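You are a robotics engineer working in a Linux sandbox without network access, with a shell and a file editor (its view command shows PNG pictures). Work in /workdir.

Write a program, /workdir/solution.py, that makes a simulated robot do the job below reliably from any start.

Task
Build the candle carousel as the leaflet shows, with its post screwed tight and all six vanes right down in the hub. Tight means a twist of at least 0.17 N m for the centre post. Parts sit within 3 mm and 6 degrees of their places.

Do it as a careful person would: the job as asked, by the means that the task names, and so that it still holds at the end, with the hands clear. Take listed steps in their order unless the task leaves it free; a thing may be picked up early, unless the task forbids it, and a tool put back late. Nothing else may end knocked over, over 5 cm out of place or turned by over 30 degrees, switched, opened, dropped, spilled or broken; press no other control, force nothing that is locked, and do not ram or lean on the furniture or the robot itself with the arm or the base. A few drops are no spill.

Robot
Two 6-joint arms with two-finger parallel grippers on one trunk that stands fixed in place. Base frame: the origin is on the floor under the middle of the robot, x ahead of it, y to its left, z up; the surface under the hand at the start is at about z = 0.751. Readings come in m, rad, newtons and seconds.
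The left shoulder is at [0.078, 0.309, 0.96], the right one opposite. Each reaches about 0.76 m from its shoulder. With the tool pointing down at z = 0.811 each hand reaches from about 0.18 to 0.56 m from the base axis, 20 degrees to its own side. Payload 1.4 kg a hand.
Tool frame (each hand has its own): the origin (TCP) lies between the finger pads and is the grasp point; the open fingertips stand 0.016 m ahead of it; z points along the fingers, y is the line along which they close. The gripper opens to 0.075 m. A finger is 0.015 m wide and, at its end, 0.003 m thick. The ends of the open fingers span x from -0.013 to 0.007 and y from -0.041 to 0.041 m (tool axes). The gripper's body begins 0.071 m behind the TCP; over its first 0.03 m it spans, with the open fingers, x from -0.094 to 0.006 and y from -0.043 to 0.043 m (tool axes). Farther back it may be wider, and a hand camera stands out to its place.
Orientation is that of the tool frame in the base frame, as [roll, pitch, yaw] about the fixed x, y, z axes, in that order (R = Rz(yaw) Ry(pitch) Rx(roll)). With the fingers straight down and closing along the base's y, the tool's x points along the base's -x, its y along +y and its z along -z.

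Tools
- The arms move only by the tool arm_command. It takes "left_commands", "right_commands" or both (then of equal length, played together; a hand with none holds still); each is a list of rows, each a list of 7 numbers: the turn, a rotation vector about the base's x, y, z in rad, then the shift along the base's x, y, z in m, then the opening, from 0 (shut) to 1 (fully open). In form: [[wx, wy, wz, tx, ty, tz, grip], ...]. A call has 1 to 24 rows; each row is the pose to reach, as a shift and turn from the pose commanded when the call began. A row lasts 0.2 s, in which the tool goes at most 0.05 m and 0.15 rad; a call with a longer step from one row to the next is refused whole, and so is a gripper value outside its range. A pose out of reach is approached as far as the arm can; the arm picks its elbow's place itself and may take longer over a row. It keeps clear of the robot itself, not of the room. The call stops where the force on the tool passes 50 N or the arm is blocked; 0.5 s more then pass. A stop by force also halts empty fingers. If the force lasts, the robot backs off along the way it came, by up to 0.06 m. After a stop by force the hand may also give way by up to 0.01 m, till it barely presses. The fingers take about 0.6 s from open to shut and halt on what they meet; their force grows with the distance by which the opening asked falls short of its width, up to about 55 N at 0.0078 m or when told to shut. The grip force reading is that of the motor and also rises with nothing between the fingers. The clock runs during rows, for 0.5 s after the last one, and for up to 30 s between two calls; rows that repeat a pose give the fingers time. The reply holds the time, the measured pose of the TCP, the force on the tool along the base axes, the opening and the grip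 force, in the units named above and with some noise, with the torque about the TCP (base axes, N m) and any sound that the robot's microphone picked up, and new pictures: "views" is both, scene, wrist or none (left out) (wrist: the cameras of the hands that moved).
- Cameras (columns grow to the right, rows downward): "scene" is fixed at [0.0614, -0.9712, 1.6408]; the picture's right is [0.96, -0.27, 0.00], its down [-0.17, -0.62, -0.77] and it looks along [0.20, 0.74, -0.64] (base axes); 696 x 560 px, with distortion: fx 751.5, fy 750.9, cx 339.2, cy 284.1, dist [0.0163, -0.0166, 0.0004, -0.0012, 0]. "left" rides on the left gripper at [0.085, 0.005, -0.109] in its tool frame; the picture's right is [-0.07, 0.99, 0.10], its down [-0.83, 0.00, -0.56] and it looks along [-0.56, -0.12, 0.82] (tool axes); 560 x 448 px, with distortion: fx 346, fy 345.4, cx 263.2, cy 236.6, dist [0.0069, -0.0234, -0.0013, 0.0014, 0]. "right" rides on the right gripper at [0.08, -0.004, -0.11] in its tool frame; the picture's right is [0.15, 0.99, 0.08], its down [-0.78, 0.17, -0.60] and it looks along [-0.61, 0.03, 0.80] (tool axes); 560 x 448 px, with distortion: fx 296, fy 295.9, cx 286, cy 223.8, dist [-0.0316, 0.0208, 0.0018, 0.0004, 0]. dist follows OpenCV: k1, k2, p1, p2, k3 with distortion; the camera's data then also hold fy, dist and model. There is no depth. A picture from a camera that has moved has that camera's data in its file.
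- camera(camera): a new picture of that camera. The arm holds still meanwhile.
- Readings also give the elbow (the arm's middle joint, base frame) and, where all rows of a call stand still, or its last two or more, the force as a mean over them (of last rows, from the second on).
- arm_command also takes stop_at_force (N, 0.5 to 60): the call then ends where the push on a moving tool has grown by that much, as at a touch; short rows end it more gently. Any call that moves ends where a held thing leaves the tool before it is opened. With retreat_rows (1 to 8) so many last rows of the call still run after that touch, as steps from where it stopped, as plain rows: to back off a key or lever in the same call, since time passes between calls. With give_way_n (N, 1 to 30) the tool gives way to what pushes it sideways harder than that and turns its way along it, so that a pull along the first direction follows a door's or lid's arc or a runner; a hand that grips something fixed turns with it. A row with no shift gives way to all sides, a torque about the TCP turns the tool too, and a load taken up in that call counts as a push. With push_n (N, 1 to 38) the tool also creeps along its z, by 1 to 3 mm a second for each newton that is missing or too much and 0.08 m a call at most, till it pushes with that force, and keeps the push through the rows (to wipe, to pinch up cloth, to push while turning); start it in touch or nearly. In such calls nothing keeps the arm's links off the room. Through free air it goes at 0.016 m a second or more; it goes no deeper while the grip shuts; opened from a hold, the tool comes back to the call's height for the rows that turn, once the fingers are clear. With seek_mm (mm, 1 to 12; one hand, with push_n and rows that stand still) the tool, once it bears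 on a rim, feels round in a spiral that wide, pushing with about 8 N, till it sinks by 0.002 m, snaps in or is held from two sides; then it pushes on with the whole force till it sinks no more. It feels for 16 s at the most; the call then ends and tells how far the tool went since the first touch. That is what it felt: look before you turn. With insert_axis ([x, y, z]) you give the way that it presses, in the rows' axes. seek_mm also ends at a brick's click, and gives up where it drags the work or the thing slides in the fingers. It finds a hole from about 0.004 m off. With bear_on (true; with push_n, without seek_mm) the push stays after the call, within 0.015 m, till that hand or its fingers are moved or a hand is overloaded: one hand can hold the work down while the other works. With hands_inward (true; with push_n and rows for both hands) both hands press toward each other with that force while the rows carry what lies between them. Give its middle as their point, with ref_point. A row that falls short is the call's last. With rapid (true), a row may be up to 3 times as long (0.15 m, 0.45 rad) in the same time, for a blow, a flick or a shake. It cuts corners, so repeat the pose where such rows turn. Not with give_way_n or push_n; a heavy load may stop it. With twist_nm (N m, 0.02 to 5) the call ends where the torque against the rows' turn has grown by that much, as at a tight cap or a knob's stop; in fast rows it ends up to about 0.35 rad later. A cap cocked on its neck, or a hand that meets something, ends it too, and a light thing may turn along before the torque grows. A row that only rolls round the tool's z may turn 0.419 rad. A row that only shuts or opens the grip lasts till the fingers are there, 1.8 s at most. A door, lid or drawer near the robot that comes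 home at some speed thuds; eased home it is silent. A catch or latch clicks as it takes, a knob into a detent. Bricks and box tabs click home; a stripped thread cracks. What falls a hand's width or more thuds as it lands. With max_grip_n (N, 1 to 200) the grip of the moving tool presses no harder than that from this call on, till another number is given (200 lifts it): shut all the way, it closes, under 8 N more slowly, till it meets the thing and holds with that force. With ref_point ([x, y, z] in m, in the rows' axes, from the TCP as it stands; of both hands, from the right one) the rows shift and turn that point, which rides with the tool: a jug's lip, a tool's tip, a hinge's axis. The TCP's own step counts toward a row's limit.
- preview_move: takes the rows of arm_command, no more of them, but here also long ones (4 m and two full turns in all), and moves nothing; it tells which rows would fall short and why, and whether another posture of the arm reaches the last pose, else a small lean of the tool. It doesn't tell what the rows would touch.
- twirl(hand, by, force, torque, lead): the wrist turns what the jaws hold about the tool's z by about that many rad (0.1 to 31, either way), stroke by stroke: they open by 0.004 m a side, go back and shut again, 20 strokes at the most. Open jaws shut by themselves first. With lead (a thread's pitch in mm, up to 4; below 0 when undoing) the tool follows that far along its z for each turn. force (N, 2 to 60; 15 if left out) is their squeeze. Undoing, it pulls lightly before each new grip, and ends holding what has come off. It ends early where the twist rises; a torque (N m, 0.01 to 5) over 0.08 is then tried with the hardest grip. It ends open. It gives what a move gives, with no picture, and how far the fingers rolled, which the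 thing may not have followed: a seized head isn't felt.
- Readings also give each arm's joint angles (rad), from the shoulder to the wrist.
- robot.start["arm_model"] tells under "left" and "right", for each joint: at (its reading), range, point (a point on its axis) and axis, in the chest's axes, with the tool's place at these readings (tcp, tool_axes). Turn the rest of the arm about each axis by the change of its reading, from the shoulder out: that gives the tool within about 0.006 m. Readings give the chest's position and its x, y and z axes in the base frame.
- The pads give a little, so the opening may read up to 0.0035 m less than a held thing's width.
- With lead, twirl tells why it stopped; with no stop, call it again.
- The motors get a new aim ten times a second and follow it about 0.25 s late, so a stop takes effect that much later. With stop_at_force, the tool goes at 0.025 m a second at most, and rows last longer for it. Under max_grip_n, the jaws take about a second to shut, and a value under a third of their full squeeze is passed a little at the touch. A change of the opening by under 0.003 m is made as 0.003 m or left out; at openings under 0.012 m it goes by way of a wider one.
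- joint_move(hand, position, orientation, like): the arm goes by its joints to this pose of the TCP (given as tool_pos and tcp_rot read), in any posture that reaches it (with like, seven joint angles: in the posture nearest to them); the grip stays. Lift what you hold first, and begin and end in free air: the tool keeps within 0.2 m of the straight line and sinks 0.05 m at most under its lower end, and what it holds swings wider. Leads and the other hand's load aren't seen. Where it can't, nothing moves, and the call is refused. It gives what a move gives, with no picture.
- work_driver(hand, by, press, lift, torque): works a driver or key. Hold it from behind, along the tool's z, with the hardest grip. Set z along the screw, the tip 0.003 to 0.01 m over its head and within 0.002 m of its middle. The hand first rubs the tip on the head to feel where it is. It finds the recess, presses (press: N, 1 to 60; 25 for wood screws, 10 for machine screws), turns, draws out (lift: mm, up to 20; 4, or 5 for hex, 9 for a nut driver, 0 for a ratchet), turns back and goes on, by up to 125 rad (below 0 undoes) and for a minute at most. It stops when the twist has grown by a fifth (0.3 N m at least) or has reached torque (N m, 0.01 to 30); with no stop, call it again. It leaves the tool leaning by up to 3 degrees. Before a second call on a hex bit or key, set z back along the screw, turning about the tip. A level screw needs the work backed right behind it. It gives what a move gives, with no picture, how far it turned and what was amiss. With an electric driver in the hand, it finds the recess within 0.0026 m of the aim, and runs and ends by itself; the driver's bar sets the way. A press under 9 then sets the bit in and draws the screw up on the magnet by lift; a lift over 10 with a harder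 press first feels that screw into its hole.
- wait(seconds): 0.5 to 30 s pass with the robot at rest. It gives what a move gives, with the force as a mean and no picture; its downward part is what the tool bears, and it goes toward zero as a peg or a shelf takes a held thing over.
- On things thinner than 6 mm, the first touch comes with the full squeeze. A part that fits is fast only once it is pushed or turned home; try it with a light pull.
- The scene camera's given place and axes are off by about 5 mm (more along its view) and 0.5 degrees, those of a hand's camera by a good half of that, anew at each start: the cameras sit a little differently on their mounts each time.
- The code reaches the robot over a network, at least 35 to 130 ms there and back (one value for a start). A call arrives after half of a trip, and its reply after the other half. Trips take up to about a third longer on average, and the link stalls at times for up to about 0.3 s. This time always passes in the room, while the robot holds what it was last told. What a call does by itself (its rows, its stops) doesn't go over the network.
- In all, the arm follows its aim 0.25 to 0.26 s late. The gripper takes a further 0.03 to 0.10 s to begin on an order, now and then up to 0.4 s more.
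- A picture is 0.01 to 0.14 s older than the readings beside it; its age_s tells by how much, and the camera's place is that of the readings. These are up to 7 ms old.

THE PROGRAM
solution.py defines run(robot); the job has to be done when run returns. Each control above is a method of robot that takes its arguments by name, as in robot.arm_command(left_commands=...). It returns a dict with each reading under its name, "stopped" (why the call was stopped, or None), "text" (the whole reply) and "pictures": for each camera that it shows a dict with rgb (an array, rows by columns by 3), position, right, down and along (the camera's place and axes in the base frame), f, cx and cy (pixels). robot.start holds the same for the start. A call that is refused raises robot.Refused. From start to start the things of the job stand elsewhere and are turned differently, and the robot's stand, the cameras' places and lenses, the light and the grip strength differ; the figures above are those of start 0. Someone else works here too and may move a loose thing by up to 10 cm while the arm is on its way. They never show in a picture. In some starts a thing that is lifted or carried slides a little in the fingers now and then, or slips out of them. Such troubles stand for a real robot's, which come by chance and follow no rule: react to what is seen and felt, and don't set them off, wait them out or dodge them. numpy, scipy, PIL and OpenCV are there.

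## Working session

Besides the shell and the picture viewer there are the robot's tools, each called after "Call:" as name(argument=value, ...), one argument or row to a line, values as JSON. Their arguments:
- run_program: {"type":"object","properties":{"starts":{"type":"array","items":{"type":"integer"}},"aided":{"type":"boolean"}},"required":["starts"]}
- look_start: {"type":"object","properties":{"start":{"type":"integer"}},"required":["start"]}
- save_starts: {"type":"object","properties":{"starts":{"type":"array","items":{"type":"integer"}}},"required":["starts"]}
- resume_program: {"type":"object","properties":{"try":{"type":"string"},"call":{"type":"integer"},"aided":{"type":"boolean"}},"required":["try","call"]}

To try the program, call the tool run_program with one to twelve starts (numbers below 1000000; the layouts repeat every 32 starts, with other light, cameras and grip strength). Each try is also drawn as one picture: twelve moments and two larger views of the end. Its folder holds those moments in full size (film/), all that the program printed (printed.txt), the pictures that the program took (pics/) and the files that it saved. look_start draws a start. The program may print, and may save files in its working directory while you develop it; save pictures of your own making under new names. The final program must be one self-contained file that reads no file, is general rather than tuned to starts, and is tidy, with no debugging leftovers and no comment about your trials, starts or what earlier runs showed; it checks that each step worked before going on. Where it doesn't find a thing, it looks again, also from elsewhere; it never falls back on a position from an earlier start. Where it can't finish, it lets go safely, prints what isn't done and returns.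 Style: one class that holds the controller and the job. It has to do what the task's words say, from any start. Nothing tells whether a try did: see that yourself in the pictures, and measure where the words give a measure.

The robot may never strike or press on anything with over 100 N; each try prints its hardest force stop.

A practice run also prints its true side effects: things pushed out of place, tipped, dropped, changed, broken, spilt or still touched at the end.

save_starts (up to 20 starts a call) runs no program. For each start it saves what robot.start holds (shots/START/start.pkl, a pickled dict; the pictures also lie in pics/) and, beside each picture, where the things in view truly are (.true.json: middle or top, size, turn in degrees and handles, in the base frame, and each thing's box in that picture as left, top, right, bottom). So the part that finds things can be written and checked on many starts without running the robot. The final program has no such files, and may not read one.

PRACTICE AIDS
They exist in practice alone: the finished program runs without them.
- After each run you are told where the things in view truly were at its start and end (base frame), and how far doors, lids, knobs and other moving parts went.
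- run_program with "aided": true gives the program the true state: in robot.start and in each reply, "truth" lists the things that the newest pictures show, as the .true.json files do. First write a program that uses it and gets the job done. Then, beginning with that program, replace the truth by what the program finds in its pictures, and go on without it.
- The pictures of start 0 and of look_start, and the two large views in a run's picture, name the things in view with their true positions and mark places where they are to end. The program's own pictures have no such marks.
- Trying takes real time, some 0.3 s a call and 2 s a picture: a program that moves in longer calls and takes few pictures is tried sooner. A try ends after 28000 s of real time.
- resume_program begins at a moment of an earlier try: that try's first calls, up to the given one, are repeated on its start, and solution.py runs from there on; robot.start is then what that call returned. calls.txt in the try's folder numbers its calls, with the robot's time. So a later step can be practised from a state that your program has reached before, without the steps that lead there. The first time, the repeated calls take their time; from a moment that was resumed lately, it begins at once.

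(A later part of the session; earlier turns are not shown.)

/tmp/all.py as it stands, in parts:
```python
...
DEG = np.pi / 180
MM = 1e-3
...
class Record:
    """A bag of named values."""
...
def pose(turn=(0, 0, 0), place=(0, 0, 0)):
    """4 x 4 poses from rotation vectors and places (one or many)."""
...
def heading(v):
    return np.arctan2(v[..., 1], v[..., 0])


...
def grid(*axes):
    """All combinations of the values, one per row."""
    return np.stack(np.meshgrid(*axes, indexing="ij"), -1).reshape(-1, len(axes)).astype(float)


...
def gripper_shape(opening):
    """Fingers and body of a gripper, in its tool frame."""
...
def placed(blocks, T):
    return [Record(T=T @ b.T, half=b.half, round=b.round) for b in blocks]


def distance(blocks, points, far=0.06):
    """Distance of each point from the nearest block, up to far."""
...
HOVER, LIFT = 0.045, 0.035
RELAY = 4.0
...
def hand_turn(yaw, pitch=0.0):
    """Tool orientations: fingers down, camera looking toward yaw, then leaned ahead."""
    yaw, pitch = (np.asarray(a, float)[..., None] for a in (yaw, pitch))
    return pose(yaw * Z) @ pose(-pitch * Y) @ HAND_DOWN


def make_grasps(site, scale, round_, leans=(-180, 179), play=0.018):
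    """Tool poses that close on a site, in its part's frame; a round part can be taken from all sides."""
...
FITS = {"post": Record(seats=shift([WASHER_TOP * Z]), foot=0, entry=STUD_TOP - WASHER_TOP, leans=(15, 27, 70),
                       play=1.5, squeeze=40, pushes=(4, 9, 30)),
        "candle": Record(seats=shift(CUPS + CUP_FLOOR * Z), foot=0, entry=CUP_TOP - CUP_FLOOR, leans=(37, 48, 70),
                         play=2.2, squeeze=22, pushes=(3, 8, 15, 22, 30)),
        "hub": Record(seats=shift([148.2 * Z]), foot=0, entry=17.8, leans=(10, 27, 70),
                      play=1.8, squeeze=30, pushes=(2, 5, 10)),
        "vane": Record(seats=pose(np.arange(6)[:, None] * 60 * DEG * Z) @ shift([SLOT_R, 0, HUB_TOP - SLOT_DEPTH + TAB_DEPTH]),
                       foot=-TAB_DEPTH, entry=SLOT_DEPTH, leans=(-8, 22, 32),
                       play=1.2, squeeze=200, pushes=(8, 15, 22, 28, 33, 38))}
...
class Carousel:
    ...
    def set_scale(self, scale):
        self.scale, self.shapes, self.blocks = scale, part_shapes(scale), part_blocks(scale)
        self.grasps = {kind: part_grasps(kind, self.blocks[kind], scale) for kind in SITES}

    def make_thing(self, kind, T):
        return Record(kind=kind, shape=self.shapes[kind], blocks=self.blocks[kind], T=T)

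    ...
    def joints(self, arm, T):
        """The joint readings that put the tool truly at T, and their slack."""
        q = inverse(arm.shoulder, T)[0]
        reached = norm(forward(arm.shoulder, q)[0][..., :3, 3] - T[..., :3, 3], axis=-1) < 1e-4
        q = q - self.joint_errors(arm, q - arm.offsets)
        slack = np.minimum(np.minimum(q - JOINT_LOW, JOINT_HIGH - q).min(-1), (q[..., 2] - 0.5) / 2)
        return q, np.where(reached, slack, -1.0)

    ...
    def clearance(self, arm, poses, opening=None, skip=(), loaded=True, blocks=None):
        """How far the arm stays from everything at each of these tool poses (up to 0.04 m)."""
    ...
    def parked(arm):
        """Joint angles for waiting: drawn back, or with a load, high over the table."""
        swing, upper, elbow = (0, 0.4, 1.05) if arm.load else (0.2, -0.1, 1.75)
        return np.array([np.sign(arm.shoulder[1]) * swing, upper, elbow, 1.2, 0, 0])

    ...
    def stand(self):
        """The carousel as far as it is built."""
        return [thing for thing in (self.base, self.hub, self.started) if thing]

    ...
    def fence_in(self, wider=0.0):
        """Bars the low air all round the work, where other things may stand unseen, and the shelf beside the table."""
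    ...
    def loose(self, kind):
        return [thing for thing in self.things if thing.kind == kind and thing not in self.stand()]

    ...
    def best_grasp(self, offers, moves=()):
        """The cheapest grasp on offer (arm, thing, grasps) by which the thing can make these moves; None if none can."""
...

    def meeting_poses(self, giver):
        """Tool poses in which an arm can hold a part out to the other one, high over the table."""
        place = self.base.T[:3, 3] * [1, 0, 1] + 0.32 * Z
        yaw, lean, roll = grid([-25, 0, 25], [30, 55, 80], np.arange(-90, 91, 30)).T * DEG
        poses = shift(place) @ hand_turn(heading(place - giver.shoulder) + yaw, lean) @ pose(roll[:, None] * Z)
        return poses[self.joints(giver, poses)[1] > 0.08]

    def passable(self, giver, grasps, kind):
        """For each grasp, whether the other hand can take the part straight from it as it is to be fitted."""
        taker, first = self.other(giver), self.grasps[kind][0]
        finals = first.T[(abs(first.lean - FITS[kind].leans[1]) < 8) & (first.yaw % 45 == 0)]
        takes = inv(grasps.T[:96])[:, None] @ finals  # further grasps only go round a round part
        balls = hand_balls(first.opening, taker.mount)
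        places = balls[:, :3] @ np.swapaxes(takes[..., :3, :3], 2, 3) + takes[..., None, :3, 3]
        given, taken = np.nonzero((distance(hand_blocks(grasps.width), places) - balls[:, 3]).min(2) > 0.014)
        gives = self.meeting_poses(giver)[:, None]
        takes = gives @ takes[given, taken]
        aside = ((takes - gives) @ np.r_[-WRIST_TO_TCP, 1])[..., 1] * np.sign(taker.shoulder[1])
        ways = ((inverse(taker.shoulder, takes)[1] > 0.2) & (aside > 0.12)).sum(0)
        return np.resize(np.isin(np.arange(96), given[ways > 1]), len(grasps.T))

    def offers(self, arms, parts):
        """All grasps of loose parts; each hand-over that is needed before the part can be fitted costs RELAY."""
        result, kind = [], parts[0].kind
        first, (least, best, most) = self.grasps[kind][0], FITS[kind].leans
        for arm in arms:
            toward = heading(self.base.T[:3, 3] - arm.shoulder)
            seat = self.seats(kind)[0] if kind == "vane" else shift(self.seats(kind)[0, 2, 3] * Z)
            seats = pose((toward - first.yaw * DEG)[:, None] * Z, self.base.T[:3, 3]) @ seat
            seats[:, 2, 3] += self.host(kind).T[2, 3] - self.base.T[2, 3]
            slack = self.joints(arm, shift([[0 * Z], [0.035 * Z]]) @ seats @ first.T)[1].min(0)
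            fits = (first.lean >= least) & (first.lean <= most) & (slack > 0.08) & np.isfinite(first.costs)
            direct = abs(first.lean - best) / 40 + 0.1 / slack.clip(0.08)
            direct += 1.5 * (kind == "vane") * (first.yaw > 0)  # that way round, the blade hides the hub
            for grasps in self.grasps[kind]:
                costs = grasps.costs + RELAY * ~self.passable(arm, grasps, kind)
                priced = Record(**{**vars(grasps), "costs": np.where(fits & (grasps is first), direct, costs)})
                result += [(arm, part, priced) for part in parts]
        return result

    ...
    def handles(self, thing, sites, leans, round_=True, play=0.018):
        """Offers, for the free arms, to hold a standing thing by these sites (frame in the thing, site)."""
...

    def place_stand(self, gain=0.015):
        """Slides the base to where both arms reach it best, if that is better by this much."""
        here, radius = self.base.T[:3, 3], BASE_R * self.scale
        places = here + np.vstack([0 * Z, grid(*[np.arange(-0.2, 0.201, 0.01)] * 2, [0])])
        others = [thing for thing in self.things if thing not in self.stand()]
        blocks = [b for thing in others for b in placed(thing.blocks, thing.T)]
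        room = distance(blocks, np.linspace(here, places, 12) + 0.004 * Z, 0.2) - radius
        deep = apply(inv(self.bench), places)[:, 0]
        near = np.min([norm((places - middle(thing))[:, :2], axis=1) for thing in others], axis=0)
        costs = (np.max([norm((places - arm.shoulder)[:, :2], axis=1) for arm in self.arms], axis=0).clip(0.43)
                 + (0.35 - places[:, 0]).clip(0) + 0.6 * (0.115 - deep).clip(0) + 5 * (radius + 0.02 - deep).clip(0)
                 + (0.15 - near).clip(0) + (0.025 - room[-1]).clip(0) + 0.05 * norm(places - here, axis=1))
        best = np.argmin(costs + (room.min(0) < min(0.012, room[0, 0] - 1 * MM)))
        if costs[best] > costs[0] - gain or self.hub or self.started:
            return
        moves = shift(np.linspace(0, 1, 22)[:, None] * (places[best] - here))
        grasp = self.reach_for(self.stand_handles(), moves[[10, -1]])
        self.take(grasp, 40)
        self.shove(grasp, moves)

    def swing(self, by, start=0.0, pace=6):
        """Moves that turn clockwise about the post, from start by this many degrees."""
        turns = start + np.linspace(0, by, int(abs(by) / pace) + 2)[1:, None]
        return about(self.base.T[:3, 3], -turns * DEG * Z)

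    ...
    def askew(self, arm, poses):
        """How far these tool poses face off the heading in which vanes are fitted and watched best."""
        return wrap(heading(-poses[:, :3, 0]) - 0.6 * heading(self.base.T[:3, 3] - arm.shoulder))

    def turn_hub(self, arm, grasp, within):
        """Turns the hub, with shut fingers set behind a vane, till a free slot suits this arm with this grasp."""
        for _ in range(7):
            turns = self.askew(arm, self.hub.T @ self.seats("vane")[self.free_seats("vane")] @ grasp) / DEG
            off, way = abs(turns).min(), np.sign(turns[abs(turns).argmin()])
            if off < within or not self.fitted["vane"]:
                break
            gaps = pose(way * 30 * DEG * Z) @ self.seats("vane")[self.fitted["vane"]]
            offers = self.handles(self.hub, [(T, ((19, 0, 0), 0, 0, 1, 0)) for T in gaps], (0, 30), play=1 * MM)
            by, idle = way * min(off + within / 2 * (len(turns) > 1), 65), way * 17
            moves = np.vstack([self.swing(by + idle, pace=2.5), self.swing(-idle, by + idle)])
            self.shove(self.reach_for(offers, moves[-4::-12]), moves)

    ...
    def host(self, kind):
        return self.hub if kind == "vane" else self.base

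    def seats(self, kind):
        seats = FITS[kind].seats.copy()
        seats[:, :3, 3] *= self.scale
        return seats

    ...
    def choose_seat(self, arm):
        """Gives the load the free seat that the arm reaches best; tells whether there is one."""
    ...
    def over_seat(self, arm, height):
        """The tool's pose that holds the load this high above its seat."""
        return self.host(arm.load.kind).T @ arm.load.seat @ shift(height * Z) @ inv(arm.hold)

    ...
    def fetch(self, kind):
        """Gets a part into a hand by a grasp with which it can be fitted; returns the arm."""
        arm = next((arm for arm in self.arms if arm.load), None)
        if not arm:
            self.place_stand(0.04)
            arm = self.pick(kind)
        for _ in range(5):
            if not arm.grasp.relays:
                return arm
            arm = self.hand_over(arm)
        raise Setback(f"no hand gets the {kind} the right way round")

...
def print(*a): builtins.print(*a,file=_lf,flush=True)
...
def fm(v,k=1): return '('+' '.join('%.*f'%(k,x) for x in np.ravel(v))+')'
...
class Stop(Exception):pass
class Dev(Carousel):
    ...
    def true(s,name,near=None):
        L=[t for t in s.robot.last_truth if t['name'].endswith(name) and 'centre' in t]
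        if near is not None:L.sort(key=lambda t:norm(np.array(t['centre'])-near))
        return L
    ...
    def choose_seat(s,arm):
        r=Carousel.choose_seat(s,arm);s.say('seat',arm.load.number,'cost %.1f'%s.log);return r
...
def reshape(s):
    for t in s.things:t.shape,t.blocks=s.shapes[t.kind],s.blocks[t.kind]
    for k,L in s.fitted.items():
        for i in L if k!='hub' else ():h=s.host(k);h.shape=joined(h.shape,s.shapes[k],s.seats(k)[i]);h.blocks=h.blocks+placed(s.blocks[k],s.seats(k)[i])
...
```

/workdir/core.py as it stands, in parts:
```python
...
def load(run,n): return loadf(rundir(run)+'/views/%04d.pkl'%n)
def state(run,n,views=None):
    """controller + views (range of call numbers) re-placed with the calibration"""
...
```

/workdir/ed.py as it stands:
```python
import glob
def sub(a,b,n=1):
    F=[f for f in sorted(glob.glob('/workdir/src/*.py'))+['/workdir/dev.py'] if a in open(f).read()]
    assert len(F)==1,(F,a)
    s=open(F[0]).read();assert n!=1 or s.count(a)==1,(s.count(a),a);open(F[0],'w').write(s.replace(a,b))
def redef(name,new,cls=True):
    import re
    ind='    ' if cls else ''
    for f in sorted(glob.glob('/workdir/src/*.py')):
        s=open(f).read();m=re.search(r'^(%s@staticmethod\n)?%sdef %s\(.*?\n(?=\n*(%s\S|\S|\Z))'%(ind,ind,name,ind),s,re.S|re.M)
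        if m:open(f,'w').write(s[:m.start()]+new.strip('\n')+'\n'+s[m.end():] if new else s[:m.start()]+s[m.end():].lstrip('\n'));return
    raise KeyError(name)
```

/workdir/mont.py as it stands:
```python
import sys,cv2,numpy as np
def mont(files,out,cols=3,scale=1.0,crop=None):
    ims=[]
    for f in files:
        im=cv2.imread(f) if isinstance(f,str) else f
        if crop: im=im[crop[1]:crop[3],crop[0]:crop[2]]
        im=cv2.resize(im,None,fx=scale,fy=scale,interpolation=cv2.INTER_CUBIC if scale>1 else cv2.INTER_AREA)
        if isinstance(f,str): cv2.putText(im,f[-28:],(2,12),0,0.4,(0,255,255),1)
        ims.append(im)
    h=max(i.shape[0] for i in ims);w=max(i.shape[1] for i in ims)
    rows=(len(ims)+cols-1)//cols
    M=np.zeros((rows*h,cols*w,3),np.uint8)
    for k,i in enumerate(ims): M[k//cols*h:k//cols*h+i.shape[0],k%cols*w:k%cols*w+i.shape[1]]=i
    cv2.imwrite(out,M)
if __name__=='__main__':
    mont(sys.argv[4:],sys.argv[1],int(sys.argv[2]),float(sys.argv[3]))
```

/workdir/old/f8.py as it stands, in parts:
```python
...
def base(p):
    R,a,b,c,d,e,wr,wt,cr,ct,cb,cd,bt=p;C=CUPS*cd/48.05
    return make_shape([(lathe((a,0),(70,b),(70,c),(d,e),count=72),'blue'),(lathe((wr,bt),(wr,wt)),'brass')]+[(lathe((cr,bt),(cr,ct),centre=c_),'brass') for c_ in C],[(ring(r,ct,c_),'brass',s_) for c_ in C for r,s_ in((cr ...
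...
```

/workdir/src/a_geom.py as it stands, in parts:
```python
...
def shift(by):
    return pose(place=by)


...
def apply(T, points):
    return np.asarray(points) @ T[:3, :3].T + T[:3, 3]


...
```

```bash
cd /workdir && cat src/n_survey.py
```

```text
    # ------------------------------------------------------------ getting to know the table

    def tour(self, arm, stray=0.0):
        """Pictures of this arm's half of the table from high above it; with stray, from new places."""
        views, outward = [], np.sign(arm.shoulder[1])
        for stop in TOUR:
            offsets = self.chance.uniform(-1, 1, (200, 5)) * np.linspace(0, 2, 200)[:, None]
            swing, reach, lean, turn, height = (np.r_[stop, 0.25] + offsets * [10, 0.04, 10, 30, 0.04]).T
            poses = (pose(outward * swing[:, None] * DEG * Z, np.r_[arm.shoulder[:2], self.table])
                     @ shift(np.c_[reach, 0 * reach, height]) @ hand_turn(0, lean * DEG)
                     @ pose(outward * turn[:, None] * DEG * Z))
            costs = abs(norm(offsets, axis=1) - stray) + 9 * (self.joints(arm, poses)[1] < 0)
            self.travel(arm, self.choose(arm, poses, costs, 0.025, opening=OPEN), OPEN)
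            views.append(self.look(arm))
        return views

    def circle(self, arm, target, count, ranges):
        """Pictures of the target from postures as different as can be."""
        poses = self.viewpoints(arm, target, ranges, gaze=18)
        poses, views = poses[self.clearance(arm, poses, OPEN) > 0.025], []
        if len(poses) >= count:
            q = self.joints(arm, poses)[0] * [3, 1.5, 1, 1.5, 2, 0.7]
            chosen = [int(np.argmin(norm(q - q.mean(0), axis=1)))]
            while len(chosen) < count:
                chosen.append(int(np.argmax(norm(q[:, None] - q[chosen], axis=2).min(1))))
            for k in sorted(chosen, key=lambda k: q[k, 5]):
                self.travel(arm, poses[k], OPEN)
                views.append(self.look(arm))
        self.park(arm)
        return views

    def sight_base(self, view):
        """The base's pose in the camera's frame, however wrong the camera's own pose may be."""
        base = self.make_thing("base", self.base.T)
        base.doubt = doubt(6, 6, 30)
        slide_onto(view, base, "blue", 120)
        self.refine([view], base, ROUGH[:1] + ROUGH)
        return Record(view=view, seen=inv(view.T) @ base.T, spread=base.spread, match=base.match)

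    def calibrate(self, views):
        """Finds the joints' errors, the parts' size and the base's pose that explain all these views of the base."""
        sights = [sight for sight in map(self.sight_base, views) if sight.match > 0.45]
        if min(sum(sight.view.arm is arm for sight in sights) for arm in self.arms) < 4:
            raise Setback("the base can't be seen well enough")
        kept, start = [dict(vars(arm)) for arm in self.arms], sights[0].view.T @ sights[0].seen
        spreads = np.r_[np.array([1, 1, 1.5, 2.5, 2, 3]) * DEG, 0.015, [0.25 * DEG] * 3, [0.7 * MM] * 3]

        def misses(x):
            for arm, values in zip(self.arms, x[5:].reshape(2, -1) * spreads):
                arm.offsets, arm.sag = values[:6], 0.015 + values[6]
                arm.mount = pose(values[7:10], values[10:]) @ arm.seen_mount
            self.base.T = pose((heading(start[:3, 0]) + x[0]) * Z, start[:3, 3] + x[1:4])
            result = [x[5:]]
            for sight in sights:
                self.place_view(sight.view)
                miss = twist(inv(sight.view.T @ shift(x[4] * sight.seen[:3, 3]) @ sight.seen) @ self.base.T)
                miss[2] = wrap(miss[2], np.pi / 2)
                miss = np.linalg.solve(np.linalg.cholesky(2 * sight.spread + np.diag(doubt(.2, .2, .7) ** 2)), miss)
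                result.append(miss / (1 + miss @ miss / 20) ** 0.35)
            return np.concatenate(result)

        x = least_squares(misses, np.zeros(5 + 2 * len(spreads)), x_scale="jac").x
        self.log = np.sqrt(np.mean(misses(x) ** 2)), len(sights), len(views)  # dev
        if np.sqrt(np.mean(misses(x) ** 2)) > 1.5:
            for arm, values in zip(self.arms, kept):
                vars(arm).update(values)
            raise Setback("the views of the base don't agree")
        self.set_scale(self.scale * (1 + x[4]))
        self.base.shape, self.base.blocks, self.table = self.shapes["base"], self.blocks["base"], self.base.T[2, 3]
        for view in views:
            self.place_view(view)

    def around(self, *things):
        """The other things that may hide these."""
        return [other for other in self.things if other not in things and gap(other, things[0]) < 0.25
                and not other.kind == things[0].kind == "base"]

    def refine(self, views, thing, passes=CLOSE):
        """Fits the thing to the views, and tells whether it is there. Base and hub may have turned any amount."""
        others, starts, tries = self.around(thing), [thing.T], []
        if thing.kind in PERIODS:
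            plain = Record(T=thing.T, doubt=thing.doubt, shape=Record(pieces=thing.shape.pieces[:1], marks=[]))
            fit(views, [plain], others, passes[:-2])
            period, plain.shape = PERIODS[thing.kind], thing.shape
            span = 2 * np.pi if self.fitted["vane" if thing.kind == "hub" else "candle"] else period
            spin_onto(views[:1], plain, span)
            starts += list(plain.T @ pose(np.arange(0, span - 0.01, period)[:, None] * Z))
        for thing.T in starts:
            thing.fill = np.mean([filled(view, thing, others) for view in fit(views, [thing], others, passes)])
            tries.append(dict(vars(thing)))
        turns = [angle(t["T"][:3, 0], starts[0][:3, 0]) for t in tries]
        scores = [t["support"] * (t["match"] - 0.25 * (turn > 0.3)) - 10 * turn for t, turn in zip(tries, turns)]
        vars(thing).update(tries[np.argmax(scores)])
        return thing.match > 0.55 and thing.fill > 0.65 and thing.match + thing.fill > 1.38

    @staticmethod
    def best_views(thing, views, weights):
        dots = apply(thing.T, np.vstack([piece.corners for piece in thing.shape.pieces]))
        shown = [(sample(weight, project(view, dots[None])) > 0).mean() ** 2 / norm(view.T[:3, 3] - dots[0])
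                 for view, weight in zip(views, weights)]
        return [views[k] for k in np.argsort(shown)[:-4:-1] if shown[k] >= 0.3 * max(shown)]

    def verify(self, kind, guesses, views, weights, spreads):
        """Fits each guessed pose to the views that show it best, and adds the thing if one of them holds."""
        views, held = self.best_views(self.make_thing(kind, guesses[0]), views, weights), []
        for T in guesses:
            thing = self.make_thing(kind, T)
            thing.doubt = spreads
            thing.log = (0, [], views, T)  # dev
            if self.refine(views, thing) or kind in FIXTURES:
                held += [thing] * all(gap(thing, other) > 0.012 for other in self.things if other.kind == kind)
        held = sorted(held, key=lambda thing: thing.support)[-1:]
        self.things += held
        return held

    def find(self, kind, count, views, hidden=()):
        """Adds up to count things of this kind that the views show: first those in racks, then those elsewhere."""
        found, weights = [], [usable(view) for view in views]
        for board in self.things:
            for place in RACKS.get((board.kind, kind), ()):
                found += self.verify(kind, [board.T @ shift(place * self.scale)], views, weights, doubt(1.5, 3, 5, 2))
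        if len(found) >= count:
            return
        weights = [usable(view, [*hidden, *found]) for view in views]
        lies = [pose(pitch * DEG * Y) @ pose(roll * DEG * X) for roll, pitch in LIES.get(kind, [(0, 0)])]
        spreads = doubt(8, 8, 6, 4) if kind in LIES else doubt(0.1, 3, 10, 1)
        headings = heading(-self.bench[:3, 1]) + np.array([-1, 1]) * (20 if kind == "leaflet" else 180) * DEG
        poses = likely_poses(views, weights, self.shapes[kind], lies, headings, self.area, self.table,
                             0.018 * (kind in LIES))
        racked = len(found)
        for _ in range(2 * (count - racked) + 3):
            if racked + sum(thing.match > 0.85 for thing in found[racked:]) == count or len(poses) == 0:
                break
            centres = (poses @ shift(self.shapes[kind].pieces[0].centre))[:, :3, 3]
            near = norm(centres - centres[0], axis=1) < 0.03
            guesses, rest = [], poses[near]
            while len(rest) and len(guesses) < len(lies):
                guesses.append(rest[0])
                rest = rest[(angle(rest[:, 2, :3], rest[0, 2, :3]) > 0.2)
                            | (angle(rest[:, :3, 0], rest[0, :3, 0]) > 0.6) & (kind == "vane")]
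            for thing in self.verify(kind, guesses, views, weights, spreads):
                found.append(thing)
                near |= distance(placed(thing.blocks, thing.T), centres) < 0.02
            poses = poses[~near]
        for thing in sorted(found[racked:], key=lambda thing: -thing.support)[count - racked:]:
            self.things.remove(thing)

    def find_parts(self, kind, count, views):
        """Finds loose parts, leaving out of the pictures what might be taken for them."""
        plain = {"vane": ["slate"], "post": ["slate", "pale"]}.get(kind, ["slate", "pale", "brown"])
        hidden = [Record(T=thing.T, shape=Record(pieces=[p for p in thing.shape.pieces if p.stuff not in plain]))
                  for thing in self.things]
        self.find(kind, count, views, hidden)

    def find_table(self, views):
        """Finds the table's front edge, the leaflet and the two boards."""
        green = evidence(views, [usable(view) for view in views], "green", [self.table])[..., 0] > 0.4
        centre = (self.base.T if self.bench is None else self.bench)[1, 3]
        columns = np.flatnonzero(abs(PLACES[0, :, 1] - centre) < 0.3)
        edge = PLACES[ndimage.binary_opening(green, np.ones((5, 5))).argmax(0)[columns], columns]
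        slope, start = theilslopes(edge[:, 0], edge[:, 1], method="joint")[:2]
        if self.bench is None:
            self.bench = pose(-np.arctan(slope) * Z, [start + slope * centre, centre, self.table])
        deep, wide, _ = np.moveaxis(apply(inv(self.bench), PLACES), 2, 0)
        self.area = (deep > 0.008) & (deep < 0.65) & (abs(wide) < 0.6)
        for kind in FIXTURES:
            self.find(kind, 1, views, self.things)

    def find_base(self, views):
        """Puts the base, with what stands on it, where the views show a wide patch of blue."""
        blue = evidence(views, [usable(view) for view in views], "blue", [self.table + BASE_TOP * self.scale])[..., 0]
        score = np.where(self.area, ndimage.gaussian_filter(blue.clip(0, 1), 0.045 / CELL), 0)
        if score.max() < 0.15:
            raise Setback("the base isn't in sight")
        move = shift(PLACES.reshape(-1, 3)[score.argmax()] + self.table * Z - self.base.T[:3, 3])
        for thing in self.stand():
            thing.T = move @ thing.T

    def stand(self):
        """The carousel as far as it is built."""
        return [thing for thing in (self.base, self.hub, self.started) if thing]

    def find_stand(self, views):
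        """Finds the base anew, and then the hub on it."""
        weights = [usable(view) for view in views]
        self.find_base(views)
        for host, spreads in ((self.base, doubt(0.5, 10, 15, 3)), (self.hub, doubt(3, 10, 4, 2))):
            if host:
                before, host.doubt = host.T, spreads
                self.refine(self.best_views(host, views, weights), host, ROUGH[:1] + ROUGH)
                for thing in self.stand()[self.stand().index(host) + 1:]:
                    thing.T = host.T @ inv(before) @ thing.T

    def fence_in(self, wider=0.0):
        """Bars the low air all round the work, where other things may stand unseen, and the shelf beside the table."""
        rims = [apply(inv(self.bench) @ thing.T, block_dots(thing.blocks, 0.1))[:, None] + ring(0.04 + wider, 0)
                if thing.kind in BOARDS else apply(inv(self.bench), middle(thing)) + ring(0.115 + wider, 0)
                for thing in self.things if thing.kind != "leaflet"]
        deep, wide, _ = np.vstack([rim.reshape(-1, 3) for rim in rims]).T
        left, right = wide.max(), wide.min()
        shelf = min(0.55, *[(inv(self.bench) @ board.T)[1, 3] + 0.275 for board in self.loose("vane board")])
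        self.fences = placed([block((0, left, 0), (1, 1, 0.135)), block((0, -1, 0), (1, right, 0.135)),
                              block((deep[wide > -0.1].max(), 0, 0), (1, 1, 0.135)),
                              block((deep[wide < 0.1].max(), -1, 0), (1, 0, 0.135)),
                              block((-1, shelf, 0), (1, 2, 1))], self.bench)

    def make_map(self, views):
        """Finds everything anew in these views."""
        fixtures = [thing for thing in self.things if thing.kind in FIXTURES]
        self.find_stand(views)
        self.things = self.stand()
        self.find_table(views)
        self.things += [thing for thing in fixtures if all(thing.kind != found.kind for found in self.things)]
        for kind in ("post", "hub", "candle", "vane"):
            if self.lacking(kind):
                self.find_parts(kind, self.lacking(kind), views)
        if sum(thing.kind in FIXTURES for thing in self.things) < len(FIXTURES):
            raise Setback("the leaflet or a board isn't in sight")
        self.fence_in()

    def loose(self, kind):
        return [thing for thing in self.things if thing.kind == kind and thing not in self.stand()]

    def survey(self, stray):
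        """Looks over the table, and closely at where a grasp last failed; while parts are missing, from elsewhere too.

        With a part in hand, it looks only for the stand.
        """
        free, views = [arm for arm in self.arms if not arm.load], []
        for further in (0, 0.6, 1.2):
            for arm in free:
                views += self.tour(arm, stray + further)
                for T in self.letdowns[-1:]:
                    views += self.circle(arm, T[:3, 3], 3, [0.2, 0.25])
                self.park(arm)
            if len(free) < 2:
                return self.find_stand(views)
            self.make_map(views)
            if all(len(self.loose(kind)) >= self.lacking(kind) for kind in FITS):
                return

    def get_bearings(self):
        """A first look at the table, and a first calibration, from high above everything."""
        views, sights = [], []
        self.park(self.left)
        for arm in (self.right, self.left):
            tour = self.tour(arm)
            self.find_fingers(arm, tour)
            views += tour
            self.find_base(tour)
            sights += self.circle(arm, self.base.T[:3, 3], 5, [0.32, 0.36, 0.41, 0.46])
        self.calibrate(sights)
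        for view in views:
            self.place_view(view)
        self.make_map(views + sights)

    def tune_arms(self):
        """Calibrates the arms in the postures in which they will work."""
        self.calibrate([view for arm in self.arms
                        for view in self.circle(arm, self.base.T[:3, 3], 7, [0.2, 0.24, 0.28, 0.33])])
        self.survey(0.8)
```

```bash
cd /workdir && wc fake.py && head -c 2500 fake.py; python3 - <<'E'
import json,glob
for s in range(32):
    T={}
    for f in glob.glob('/workdir/shots/%d/pics/*.true.json'%s)+glob.glob('/workdir/shots/%d/*.true.json'%s):
        d=json.load(open(f));d=d if isinstance(d,list) else d.get('things',d)
        for t in d:
            if 'centre' in t:T[t['name']]=t
    print(s,*['%s %.2f %.2f'%(n[:4],*t['centre'][:2])+(' %d'%t['yaw'] if 'board' in n else '') for n in ('carousel base','vane board','post board') for k,t in T.items() if k.endswith(n)],sep=' | ')
E
```

```text
  23   67 1460 fake.py
# dry run: python3 fake.py state.pkl  (kinematics only)
import sys,os,pickle,numpy as np,time
from scipy.spatial.transform import Rotation as Ro
os.makedirs('/tmp/fake',exist_ok=True);os.chdir('/tmp/fake')
G={'__name__':'x'};exec(compile(open('/workdir/solution.py').read(),'/workdir/solution.py','exec'),G)
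class Fake:
    Refused=KeyError
    def __init__(s,st):
        s.base=pickle.load(open('/workdir/shots/0/start.pkl','rb'));s.T={a.side:a.command for a in st['arms']};s.w={a.side:max(a.opening,0.02) for a in st['arms']};s.m={a.side:a.told_mount for a in st['arms']};s.t=0;s.start=s.rep()
    def rep(s):
        r=dict(s.base,text='',stopped=None,time=s.t,truth=[])
        for k,T in s.T.items():r[k+'_tool_pos']=T[:3,3].tolist();r[k+'_tcp_rot']=Ro.from_matrix(T[:3,:3]).as_euler('xyz').tolist();r[k+'_width']=s.w[k]
        return r
    def arm_command(s,**kw):
        for k in s.T:
            if k+'_commands' in kw:
                r=np.array(kw[k+'_commands']);s.t+=0.2*len(r)+.6;T=G['pose'](r[-1,:3])@s.T[k];T[:3,3]=s.T[k][:3,3]+r[-1,3:6];s.T[k]=T;s.w[k]=r[-1,6]*0.075
        return s.rep()
    def camera(s,camera):
        p=dict(s.base['pictures'][camera]);C=s.T[camera]@s.m[camera];p.update(position=C[:3,3],right=C[:3,0],down=C[:3,1],along=C[:3,2]);return dict(pictures={camera:p},text='')
t=time.time()
try:G['run'](Fake(pickle.load(open('/workdir/runs/'+sys.argv[1],'rb'))))
finally:print(open('out.txt').read()[-3000:],time.time()-t)
0 | caro 0.43 -0.03 | vane 0.41 0.25 -86 | post 0.43 -0.30 -88
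1 | caro 0.50 -0.05 | vane 0.52 0.26 -93
2 | caro 0.47 0.14 | vane 0.46 0.42 -109 | post 0.47 -0.17 -91
3 | caro 0.44 0.14 | vane 0.38 0.39 -88 | post 0.45 -0.17 -85
4 | caro 0.44 0.13 | vane 0.43 0.44 -82 | post 0.49 -0.14 -89
5 | caro 0.37 0.10 | vane 0.38 0.37 -83 | post 0.43 -0.19 -81
6 | caro 0.44 -0.04 | vane 0.46 0.27 -81 | post 0.46 -0.30 -92
7 | caro 0.40 0.05 | vane 0.47 0.31 -95 | post 0.45 -0.29 -85
8 | caro 0.54 0.14 | vane 0.53 0.42 -92
9 | caro 0.47 -0.09 | vane 0.49 0.22 -101 | post 0.41 -0.37 -94
10 | caro 0.50 -0.02 | vane 0.50 0.24 -91 | post 0.44 -0.30 -89
11 | caro 0.46 0.10 | vane 0.48 0.42 -105 | post 0.43 -0.21 -88
12 | caro 0.40 -0.06 | vane 0.45 0.25 -101 | post 0.39 -0.34 -87
13 | caro 0.41 0.07 | vane 0.45 0.39 -96 | post 0.46 -0.20 -96
14 | caro 0.44 -0.12 | vane 0.43 0.24 -88 | post 0.40 -0.34 -94
15 | caro 0.50 -0.04 | vane 0.55 0.22 -92 | post 0.53 -0.35 -89
16 | caro 0.50 0.13 | vane 0.44 0.39 -86 | post 0.47 -0.17 -78
17 | caro 0.46 -0.01 | vane 0.46 0.31 -97 | post 0.47 -0.30 -87
18 | caro 0.46 0.08 | vane 0.46 0.40 -102 | post 0.45 -0.20 -83
19 | caro 0.52 -0.10
20 | caro 0.39 0.16 | vane 0.43 0.48 -76 | post 0.47 -0.16 -103
21 | caro 0.42 -0.11 | vane 0.48 0.18 -100 | post 0.42 -0.40 -91
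22 | caro 0.52 0.14 | vane 0.51 0.45 -104 | post 0.55 -0.19 -69
23 | caro 0.50 -0.12 | post 0.51 -0.40 -82
24 | caro 0.47 0.06 | vane 0.47 0.36 -90 | post 0.42 -0.20 -98
25 | caro 0.57 0.05 | vane 0.51 0.32 -89 | post 0.52 -0.26 -82
26 | caro 0.50 0.14 | vane 0.51 0.39 -99 | post 0.47 -0.19 -87
27 | caro 0.47 0.12 | vane 0.48 0.40 -87 | post 0.47 -0.21 -76
28 | caro 0.55 -0.00 | vane 0.51 0.31 -114 | post 0.46 -0.29 -107
29 | caro 0.44 -0.05 | vane 0.46 0.26 -94 | post 0.42 -0.34 -94
30 | caro 0.52 0.12 | vane 0.55 0.42 -99 | post 0.53 -0.16 -92
31 | caro 0.44 0.02 | vane 0.43 0.31 -95 | post 0.40 -0.27 -88
```

```bash
cd /workdir && export OMP_NUM_THREADS=1 && cat > t9.py <<'E'
from core import *
s,V,TR=state('035_start19',939);arm=s.left
for a in s.arms:a.load=None;a.meant=s.parked(a)
for sc in (1e-3,1.12e-3):
  s.set_scale(sc);s.fitted['vane']=[1,2,3,4,5];reshape(s);H=shift([.42,.3,.9])
  for site in (((8,0,2),0,3.8,5,4),((8,0,4),0,3.8,5,4),((4,0,2),0,3.8,5,4),((14,0,2),0,3.8,5,4)):
    o=[]
    for lean in (20,22.5,25,27.5,30,32.5,35):
        g=make_grasps(site,sc,False,(lean,lean));P=(H@s.seats('vane')[0]@g.T[0])[None]
        R=[s.clearance(arm,P,g.width+.009,blocks=placed(s.blocks['vane'],H@s.seats('vane')[k]))[0]*1e3 for k in range(1,6)]
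        sh=gripper_shape(g.width+.009);d=[]
        for p in sh.pieces:
            c=p.corners;pts=np.vstack([np.linspace(a,b,30) for a in c for b in c]);d.append(distance(placed(s.hub.blocks,H),apply(P[0],pts)).min()*1e3)
        o.append('%g:%.1f@%d/%.1f'%(lean,min(R),1+np.argmin(R),min(d)))
    print(sc,site[0],*o)
E
python3 t9.py; sed -n 95,151p src/a_geom.py
```

```text
0.001 (8, 0, 2) 20:7.6@1/2.6 22.5:7.0@1/2.4 25:6.5@1/2.2 27.5:6.0@1/2.0 30:5.4@1/1.9 32.5:4.9@5/1.7 35:4.4@5/1.6
0.001 (8, 0, 4) 20:9.3@1/4.6 22.5:8.7@1/4.4 25:8.2@1/4.2 27.5:7.6@1/4.0 30:7.1@1/3.9 32.5:6.5@5/3.7 35:6.0@1/3.6
0.001 (4, 0, 2) 20:6.5@1/1.6 22.5:6.1@1/1.3 25:5.6@1/1.0 27.5:5.1@1/0.6 30:4.6@1/0.5 32.5:4.1@1/0.1 35:3.6@1/-0.3
0.001 (14, 0, 2) 20:11.7@5/3.0 22.5:11.2@5/3.0 25:10.8@5/3.0 27.5:10.4@5/3.2 30:10.0@1/3.3 32.5:9.7@1/3.5 35:9.4@1/3.7
0.00112 (8, 0, 2) 20:8.8@5/3.7 22.5:8.3@1/3.5 25:7.8@5/3.3 27.5:7.3@5/3.2 30:6.9@5/3.0 32.5:6.5@5/2.9 35:6.2@5/2.8
0.00112 (8, 0, 4) 20:10.3@5/6.0 22.5:9.7@1/5.8 25:9.2@5/5.6 27.5:8.7@5/5.4 30:8.1@5/5.3 32.5:7.6@5/5.1 35:7.2@5/5.0
0.00112 (4, 0, 2) 20:6.3@5/3.0 22.5:5.8@1/2.6 25:5.2@5/2.2 27.5:4.7@5/1.9 30:4.2@5/1.5 32.5:3.6@1/1.1 35:3.1@1/0.8
0.00112 (14, 0, 2) 20:14.0@5/4.3 22.5:13.6@1/4.3 25:13.2@5/4.3 27.5:12.7@5/4.4 30:11.9@5/4.5 32.5:11.0@5/4.7 35:10.0@5/4.9

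def grid(*axes):
    """All combinations of the values, one per row."""
    return np.stack(np.meshgrid(*axes, indexing="ij"), -1).reshape(-1, len(axes)).astype(float)


# ---------------------------------------------------------------- the arm

SHOULDER_OUT, UPPER_ARM, WRIST_LINK = 0.02, 0.264, 0.074
FOREARM, FOREARM_BEND = np.hypot(0.245, 0.06), np.arctan2(0.06, 0.245)
WRIST_TO_TCP = np.array([0.044, 0, 0.1663])
TOOL_AHEAD = pose(Y * np.pi / 2)
JOINT_LOW = np.array([-2.5, -1.53, 0.035, -1.535, -1.535, -2.059])
JOINT_HIGH = np.array([2.5, 2.05, 3.05, 1.535, 1.535, 2.059])
OPEN = 0.075


def forward(shoulder, q):
    """Tool pose, and the places of elbow, wrist pitch joint and wrist, for joint angles."""
    q = np.asarray(q)[..., None]
    out = np.cos(q[..., 0, :]) * X + np.sin(q[..., 0, :]) * Y
    upper = q[..., 1, :]
    fore = upper + q[..., 2, :] - FOREARM_BEND
    last = upper + q[..., 2, :] + q[..., 3, :]
    elbow = shoulder + SHOULDER_OUT * out + UPPER_ARM * (np.sin(upper) * out + np.cos(upper) * Z)
    knuckle = elbow + FOREARM * (np.sin(fore) * out + np.cos(fore) * Z)
    wrist = knuckle + WRIST_LINK * (np.sin(last) * out + np.cos(last) * Z)
    T = (pose(q[..., 0, :] * Z, wrist) @ pose((last - np.pi / 2) * Y) @ pose(q[..., 4, :] * Z)
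         @ pose(q[..., 5, :] * X) @ TOOL_AHEAD @ shift(WRIST_TO_TCP))
    return T, elbow, knuckle, wrist


def jacobian(shoulder, q):
    """Turn and shift of the tool for each joint's motion, one joint per row."""
    T, moved = forward(shoulder, q)[0], forward(shoulder, q + 1e-5 * np.eye(6))[0]
    return np.c_[twist(moved @ inv(T))[:, :3], moved[:, :3, 3] - T[:3, 3]] / 1e-5


def inverse(shoulder, T):
    """Joint angles for tool poses, and how far they stay from the arm's limits (below 0: out of reach)."""
    wrist = T[..., :3, 3] - T[..., :3, :3] @ WRIST_TO_TCP - shoulder
    swing = heading(wrist)
    R = pose(-swing[..., None] * Z) @ T @ TOOL_AHEAD.T
    pitch = np.arctan2(-R[..., 2, 0], R[..., 0, 0])
    side = np.arcsin(np.clip(R[..., 1, 0], -1, 1))
    roll = np.arctan2(-R[..., 1, 2], R[..., 1, 1])
    out = norm(wrist[..., :2], axis=-1) - SHOULDER_OUT - WRIST_LINK * np.cos(pitch)
    up = wrist[..., 2] + WRIST_LINK * np.sin(pitch)
    stretch = (out ** 2 + up ** 2 - UPPER_ARM ** 2 - FOREARM ** 2) / (2 * UPPER_ARM * FOREARM)
    bend = np.arccos(np.clip(stretch, -1, 1))
    upper = np.arctan2(out, up) - np.arctan2(FOREARM * np.sin(bend), UPPER_ARM + FOREARM * np.cos(bend))
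    elbow = bend + FOREARM_BEND
    q = np.stack([swing, upper, elbow, pitch + np.pi / 2 - upper - elbow, side, roll], -1)
    slack = np.minimum(q - JOINT_LOW, JOINT_HIGH - q).min(-1)
    return q, np.minimum(slack, 1.5 * (0.96 - stretch))
```

```bash
cd /workdir && export OMP_NUM_THREADS=1 && cat > /tmp/e.py <<'E'
import sys;sys.path.insert(0,'/workdir')
from ed import *
sub('leans=(-8, 22, 32)','leans=(-8, 22, 38)')
redef('meeting_poses','''
    def meeting_poses(self, giver):
        """Tool poses in which an arm can hold a part out to the other one, high over the table."""
        place = np.array([max(self.bench[0, 3] + 0.06, 0.37), 0, self.table + 0.32])
        yaw, lean, roll = grid([-25, 0, 25], [30, 55, 80], np.arange(-90, 91, 30)).T * DEG
        poses = shift(place) @ hand_turn(heading(place - giver.shoulder) + yaw, lean) @ pose(roll[:, None] * Z)
        return poses[self.joints(giver, poses)[1] > 0.08]

    def fitting_costs(self, arm, kind):
        """For each grasp of a part's first site, the cost of fitting the part with it; endless where that can't be."""
        first, (least, best, most) = self.grasps[kind][0], FITS[kind].leans
        toward = heading(self.base.T[:3, 3] - arm.shoulder)
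        seat = self.seats(kind)[0] if kind == "vane" else shift(self.seats(kind)[0, 2, 3] * Z)
        seats = pose((toward - first.yaw * DEG)[:, None] * Z, self.base.T[:3, 3]) @ seat
        seats[:, 2, 3] += self.host(kind).T[2, 3] - self.base.T[2, 3]
        slack = self.joints(arm, shift([[0 * Z], [0.035 * Z]]) @ seats @ first.T)[1].min(0)
        fits = (first.lean >= least) & (first.lean <= most) & (slack > 0.15) & np.isfinite(first.costs)
        hiding = 1.5 * (kind == "vane") * (first.yaw > 0)  # that way round, the blade hides the hub
        return np.where(fits, abs(first.lean - best) / 40 + 0.1 / slack.clip(0.15) + hiding, np.inf)
''')
sub('''        finals = first.T[(abs(first.lean - FITS[kind].leans[1]) < 8) & (first.yaw % 45 == 0)]
''','''        costs = self.fitting_costs(taker, kind).reshape(-1, 48)
        finals = first.T[(costs < costs.min(1, keepdims=True) + 0.25).ravel() & (first.yaw % 45 == 0)]
''')
redef('offers','''
    def offers(self, arms, parts):
        """All grasps of loose parts; each hand-over that is needed before the part can be fitted costs RELAY."""
        result, kind = [], parts[0].kind
        for arm in arms:
            for grasps in self.grasps[kind]:
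                costs = grasps.costs + RELAY * ~self.passable(arm, grasps, kind)
                if grasps is self.grasps[kind][0]:
                    costs = np.minimum(costs, self.fitting_costs(arm, kind))
                result += [(arm, part, Record(**{**vars(grasps), "costs": costs})) for part in parts]
        return result
''')
sub('''        costs = (np.max([norm((places - arm.shoulder)[:, :2], axis=1) for arm in self.arms], axis=0).clip(0.43)
''','''        left, right = (norm((places - arm.shoulder)[:, :2], axis=1) for arm in self.arms)
        farther, nearer = np.maximum(left, right), np.minimum(left, right + 0.04)
        costs = (0.6 * farther.clip(0.43) + farther.clip(0.57) + 1.2 * nearer.clip(0.45)
''')
sub("+ 0.6 * (0.115 - deep).clip(0) +","+ 1.3 * (0.11 - deep).clip(0) +")
sub("def place_stand(self, gain=0.015)","def place_stand(self, gain=0.01)")
sub("self.place_stand(0.04)","self.place_stand(0.025)")
sub("for T in gaps], (0, 30), play=1 * MM)","for T in gaps], (0, 45), play=1 * MM)")
E
python3 /tmp/e.py; cat > t8.py <<'E'
from core import *
def place(s):
    def stop(offers,moves):
        for t in s.stand():t.T=moves[-1]@t.T
        raise Stop()
    s.reach_for=stop
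    try:s.place_stand()
    except Stop:pass
    del s.reach_for
for D in sorted(glob.glob('runs/03[45]_start*')):
    run=D[5:];n=sorted(int(f.split('_')[-1][:-4]) for f in glob.glob(D+'/state_*'))[1]
    s,V,TR=state(run,n);o=[]
    for a in s.arms:a.load=None;a.meant=s.parked(a)
    reshape(s);s.fence_in();place(s)
    s.hub=s.make_thing('hub',s.base.T@s.seats('hub')[0]);s.things.append(s.hub);H=s.hub.T
    for fitted in ([0],[0,1,2,3,4]):
        s.fitted['vane']=fitted;reshape(s);r=''
        for th in range(0,360,30):
            s.hub.T=H@pose(th*DEG*Z);way=1 if th%60 else -1
            gaps = pose(way * 30 * DEG * Z) @ s.seats("vane")[fitted]
            offers = s.handles(s.hub, [(T, ((19, 0, 0), 0, 0, 1, 0)) for T in gaps], (0, 45), play=1 * MM)
            by,idle=way*65,way*17;moves = np.vstack([s.swing(by + idle, pace=2.5), s.swing(-idle, by + idle)])
            g=s.best_grasp(offers,moves[-4::-12]);r+=str(int(g.cost)) if g else '-'
        o.append(r)
    s.fitted['vane']=[1,2,3,4,5];reshape(s)
    for arm in s.arms:
        G=s.grasps['vane'][0];c=s.fitting_costs(arm,'vane');arm.load=s.make_thing('vane',np.eye(4));arm.grasp=G
        for k in np.flatnonzero(c<1.5)[:1]:
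            arm.hold=inv(G.T[k]);A=[]
            for th in range(0,360,10):
                s.hub.T=H@pose(th*DEG*Z)
                if s.choose_seat(arm):A.append(s.askew(arm,s.over_seat(arm,0)[None])[0]/DEG)
            o.append('%s%d:%s'%(arm.side[0],G.lean[k],fm([min(A),max(A)],0) if A else '-'))
        arm.load=None
    s.fence_in(.02);r=[s.best_grasp(s.offers(s.arms,[p]),[shift(LIFT*Z)]) for p in s.loose('vane')]
    print(run[9:],fm(s.base.T[:2,3],2),'%.3f'%(inv(s.bench)@s.base.T)[0,3],*o,' '.join(g.arm.side[0]+str(g.relays) if g else '-' for g in r))
E
python3 t8.py
```

```text
0 (0.36 -0.00) 0.140 111111111111 111111111111 l22:(-89 50) r22:(-53 87) l0 l0 l0 l0 l2 l2
1 (0.43 0.03) 0.098 111111111111 111111111111 l22:(-74 46) r30:(-31 68) l0 l0 l2 l0 l2 l0Traceback (most recent call last):
  File "/workdir/t8.py", line 11, in <module>
    run=D[5:];n=sorted(int(f.split('_')[-1][:-4]) for f in glob.glob(D+'/state_*'))[1]
                ~~~~~~~~~~~~~~~~~~~~~~~~~~~~~~~~~~~~~~~~~~~~~~~~~~~~~~~~~~~~~~~~~~~^^^
IndexError: list index out of range
```

```bash
cd /workdir && ./lr 035_start1 632 647; echo; ./lr 035_start4 522 538; echo; ./lr 035_start4 945 965;echo; ./lr 035_start19 455 473
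```

```text
#632 locate vane (-1.1 -1.8 -0.6)d (7.9 -0.3 -4.4)mm m0.98 err(4 11 -8) tilt 31/31 dyaw 0
#634 locate vane (0.4 -0.2 0.6)d (-0.9 -0.1 3.5)mm m0.88 err(2 11 -5) tilt 31/31 dyaw 1
#643 grasp left vane cost 2.7 r0 w4 lean 30 slack 0.53 lag(1.1 -0.8 2.1) F(-4 1 4) w22.1
Setback: the vane sticks.
#647 at install > fetch > pick

#525 meas candle h18.6 (-0.3 -0.3) (0.1 -0.1) m0.95 0.86 lag(-0.5 0.0 0.5) F(1 -1 0) w12.5
#528 meas candle h12.1 (-0.1 0.9) (0.1 -0.1) m0.94 0.85 lag(-0.7 1.3 1.7) F(-1 -2 2) w12.5
#531 meas candle h12.1 (-0.1 0.9) (0.1 -0.1) m0.92 0.85 lag(-0.7 1.3 1.7) F(0 0 2) w12.5
#534 meas candle h7.8 (-0.1 0.4) (-0.1 0.5) m0.96 0.86 lag(0.5 1.1 7.0) F(-1 -3 6) w12.5
#537 meas candle h0.9 (-0.1 -0.0) (0.2 0.2) m0.95 0.84 lag(-1.1 -0.1 0.9) F(-0 1 8) w12.5
 !#538 arm_command right hand out of reach, approached as far as the arm can: row 7 (row 7: the arm would meet the robot's body; short by 0.003 m and 
Setback: the right arm fell short.
#538 at install > push_home > follow > play > send

#950 meas vane h-0.6 (0.5 -0.4) (-0.3 0.0 0.2) m0.88 0.91 lag(-0.1 0.7 1.0) F(1 1 1) w12.9 P5
#952 CHECKPOINT install vane
#954 locate vane (2.3 -0.4 -0.8)d (4.1 0.4 -1.2)mm m0.95 err(6 -10 -4) tilt 33/33 dyaw -1
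#956 locate vane (0.5 0.3 0.3)d (-0.5 -1.0 0.5)mm m0.99 err(6 -9 -3) tilt 32/33 dyaw -1
Setback: the fingers don't get round the vane.
#965 at install > fetch > pick > reach_for > reach_for

#458 meas candle h17.6 (0.1 -0.6) (0.2 0.2) m0.89 0.84 lag(-0.3 -0.3 -0.2) F(-0 -0 -0) w12.5
#461 meas candle h12.8 (-0.8 -0.1) (3.4 3.3) m0.79 0.84 lag(-0.4 1.4 2.2) F(-1 -0 1) w12.5
#464 meas candle h12.8 (-0.9 -0.1) (3.6 3.4) m0.77 0.84 lag(-0.4 1.4 2.2) F(-1 -1 0) w12.5
#467 meas candle h1.4 (-2.5 -2.6) (5.2 5.3) m0.67 0.80 lag(-0.9 0.5 1.2) F(0 -0 3) w12.5
#473 meas candle h0.2 (-2.8 -2.7) (5.3 5.4) m0.65 0.81 lag(-0.4 0.7 -0.1) F(0 0 -1) w22.6
Setback: the candle doesn't sit right down.
#473 at install
```

```bash
cd /workdir && export OMP_NUM_THREADS=1 && sed -i "s/    run=D\[5:\];n=/    if len(glob.glob(D+'\/state_*'))<2:continue\n    run=D[5:];n=/" t8.py && python3 t8.py; cat sn.py mont.py | head -30; rm -f v/a.png; python3 - <<'E'
import glob,cv2,sys
sys.path.insert(0,'/workdir')
from mont import mont
F=[]
for r,ns in (('035_start1',(632,634)),('035_start4',(954,956)),('035_start19',(457,458,466,467))):
    for n in ns:F+=glob.glob('/workdir/runs/%s/views/%04d_*.jpg'%(r,n))
import numpy as np
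I=[cv2.resize(cv2.imread(f),(380,380)) for f in F];I+=[I[0]*0]*(-len(I)%4)
cv2.imwrite('/workdir/v/a.png',np.vstack([np.hstack(I[i:i+4]) for i in range(0,len(I),4)]))
E
```

```text
0 (0.36 -0.00) 0.140 111111111111 111111111111 l22:(-89 50) r22:(-53 87) l0 l0 l0 l0 l2 l2
1 (0.43 0.03) 0.098 111111111111 111111111111 l22:(-74 46) r30:(-31 68) l0 l0 l2 l0 l2 l0
3 (0.35 0.06) 0.139 111111111111 111111111111 l15:(-101 78) r30:(-45 84) l0 l0 l0 l0 l0 l0
4 (0.37 0.09) 0.116 111111111111 111111111111 l15:(-107 83) r30:(-18 62) l0 l0 l2 l1 l2 l2
5 (0.35 0.03) 0.153 111111111111 111111111111 l15:(-107 73) r22:(-43 87) l0 l0 l0 l0 l0 l0
6 (0.39 0.00) 0.115 111111111111 111111111111 l22:(-85 55) r22:(-46 74) l0 l0 l0 l0 l0 l0
7 (0.38 -0.00) 0.109 111111111111 111111111111 l22:(-79 51) r22:(-51 78) l0 l0 l0 l1 l0 l2
1 (0.43 0.03) 0.098 111111111111 111111111111 l22:(-74 45) r30:(-32 68) l0 l0 l2 l0 l2 l0
1031 (0.38 -0.00) 0.108 111111111111 111111111111 l22:(-79 51) r22:(-51 79) l0 l0 l0 l0 l0 l2
19 (0.48 -0.08) 0.098 112111111112 111111111111 r30:(-46 64) l0 l2 l2 l2 l2 l2
2 (0.36 0.06) 0.115 111111111111 111111111111 l7:(-132 98) r22:(-45 85) l0 l0 l0 l0 l0 l0
23 (0.44 -0.12) 0.102 111111111111 111111111111 r22:(-56 84) l2 l2 r0 r2
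4 (0.37 0.09) 0.115 111111111111 111111111111 l15:(-107 83) r30:(-18 62) l0 l0 l2 l1 l2 l2
8 (0.47 0.10) 0.103 111111111111 111111111111 l22:(-66 44) l0 l0 - -
import sys,glob,cv2,re
from mont import mont
D=glob.glob('runs/%s*'%sys.argv[1])[0];F=[f for f in sorted(glob.glob(D+'/views/*.jpg'),key=lambda f:int(f.split('/')[-1].split('_')[0])) if re.search(sys.argv[2],f.split('/')[-1])]
mont([cv2.imread(f) for f in F[:int(sys.argv[5]) if len(sys.argv)>5 else 24]],'v/a.png',int(sys.argv[3]),float(sys.argv[4]))
import sys,cv2,numpy as np
def mont(files,out,cols=3,scale=1.0,crop=None):
    ims=[]
    for f in files:
        im=cv2.imread(f) if isinstance(f,str) else f
        if crop: im=im[crop[1]:crop[3],crop[0]:crop[2]]
        im=cv2.resize(im,None,fx=scale,fy=scale,interpolation=cv2.INTER_CUBIC if scale>1 else cv2.INTER_AREA)
        if isinstance(f,str): cv2.putText(im,f[-28:],(2,12),0,0.4,(0,255,255),1)
        ims.append(im)
    h=max(i.shape[0] for i in ims);w=max(i.shape[1] for i in ims)
    rows=(len(ims)+cols-1)//cols
    M=np.zeros((rows*h,cols*w,3),np.uint8)
    for k,i in enumerate(ims): M[k//cols*h:k//cols*h+i.shape[0],k%cols*w:k%cols*w+i.shape[1]]=i
    cv2.imwrite(out,M)
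if __name__=='__main__':
    mont(sys.argv[4:],sys.argv[1],int(sys.argv[2]),float(sys.argv[3]))
```

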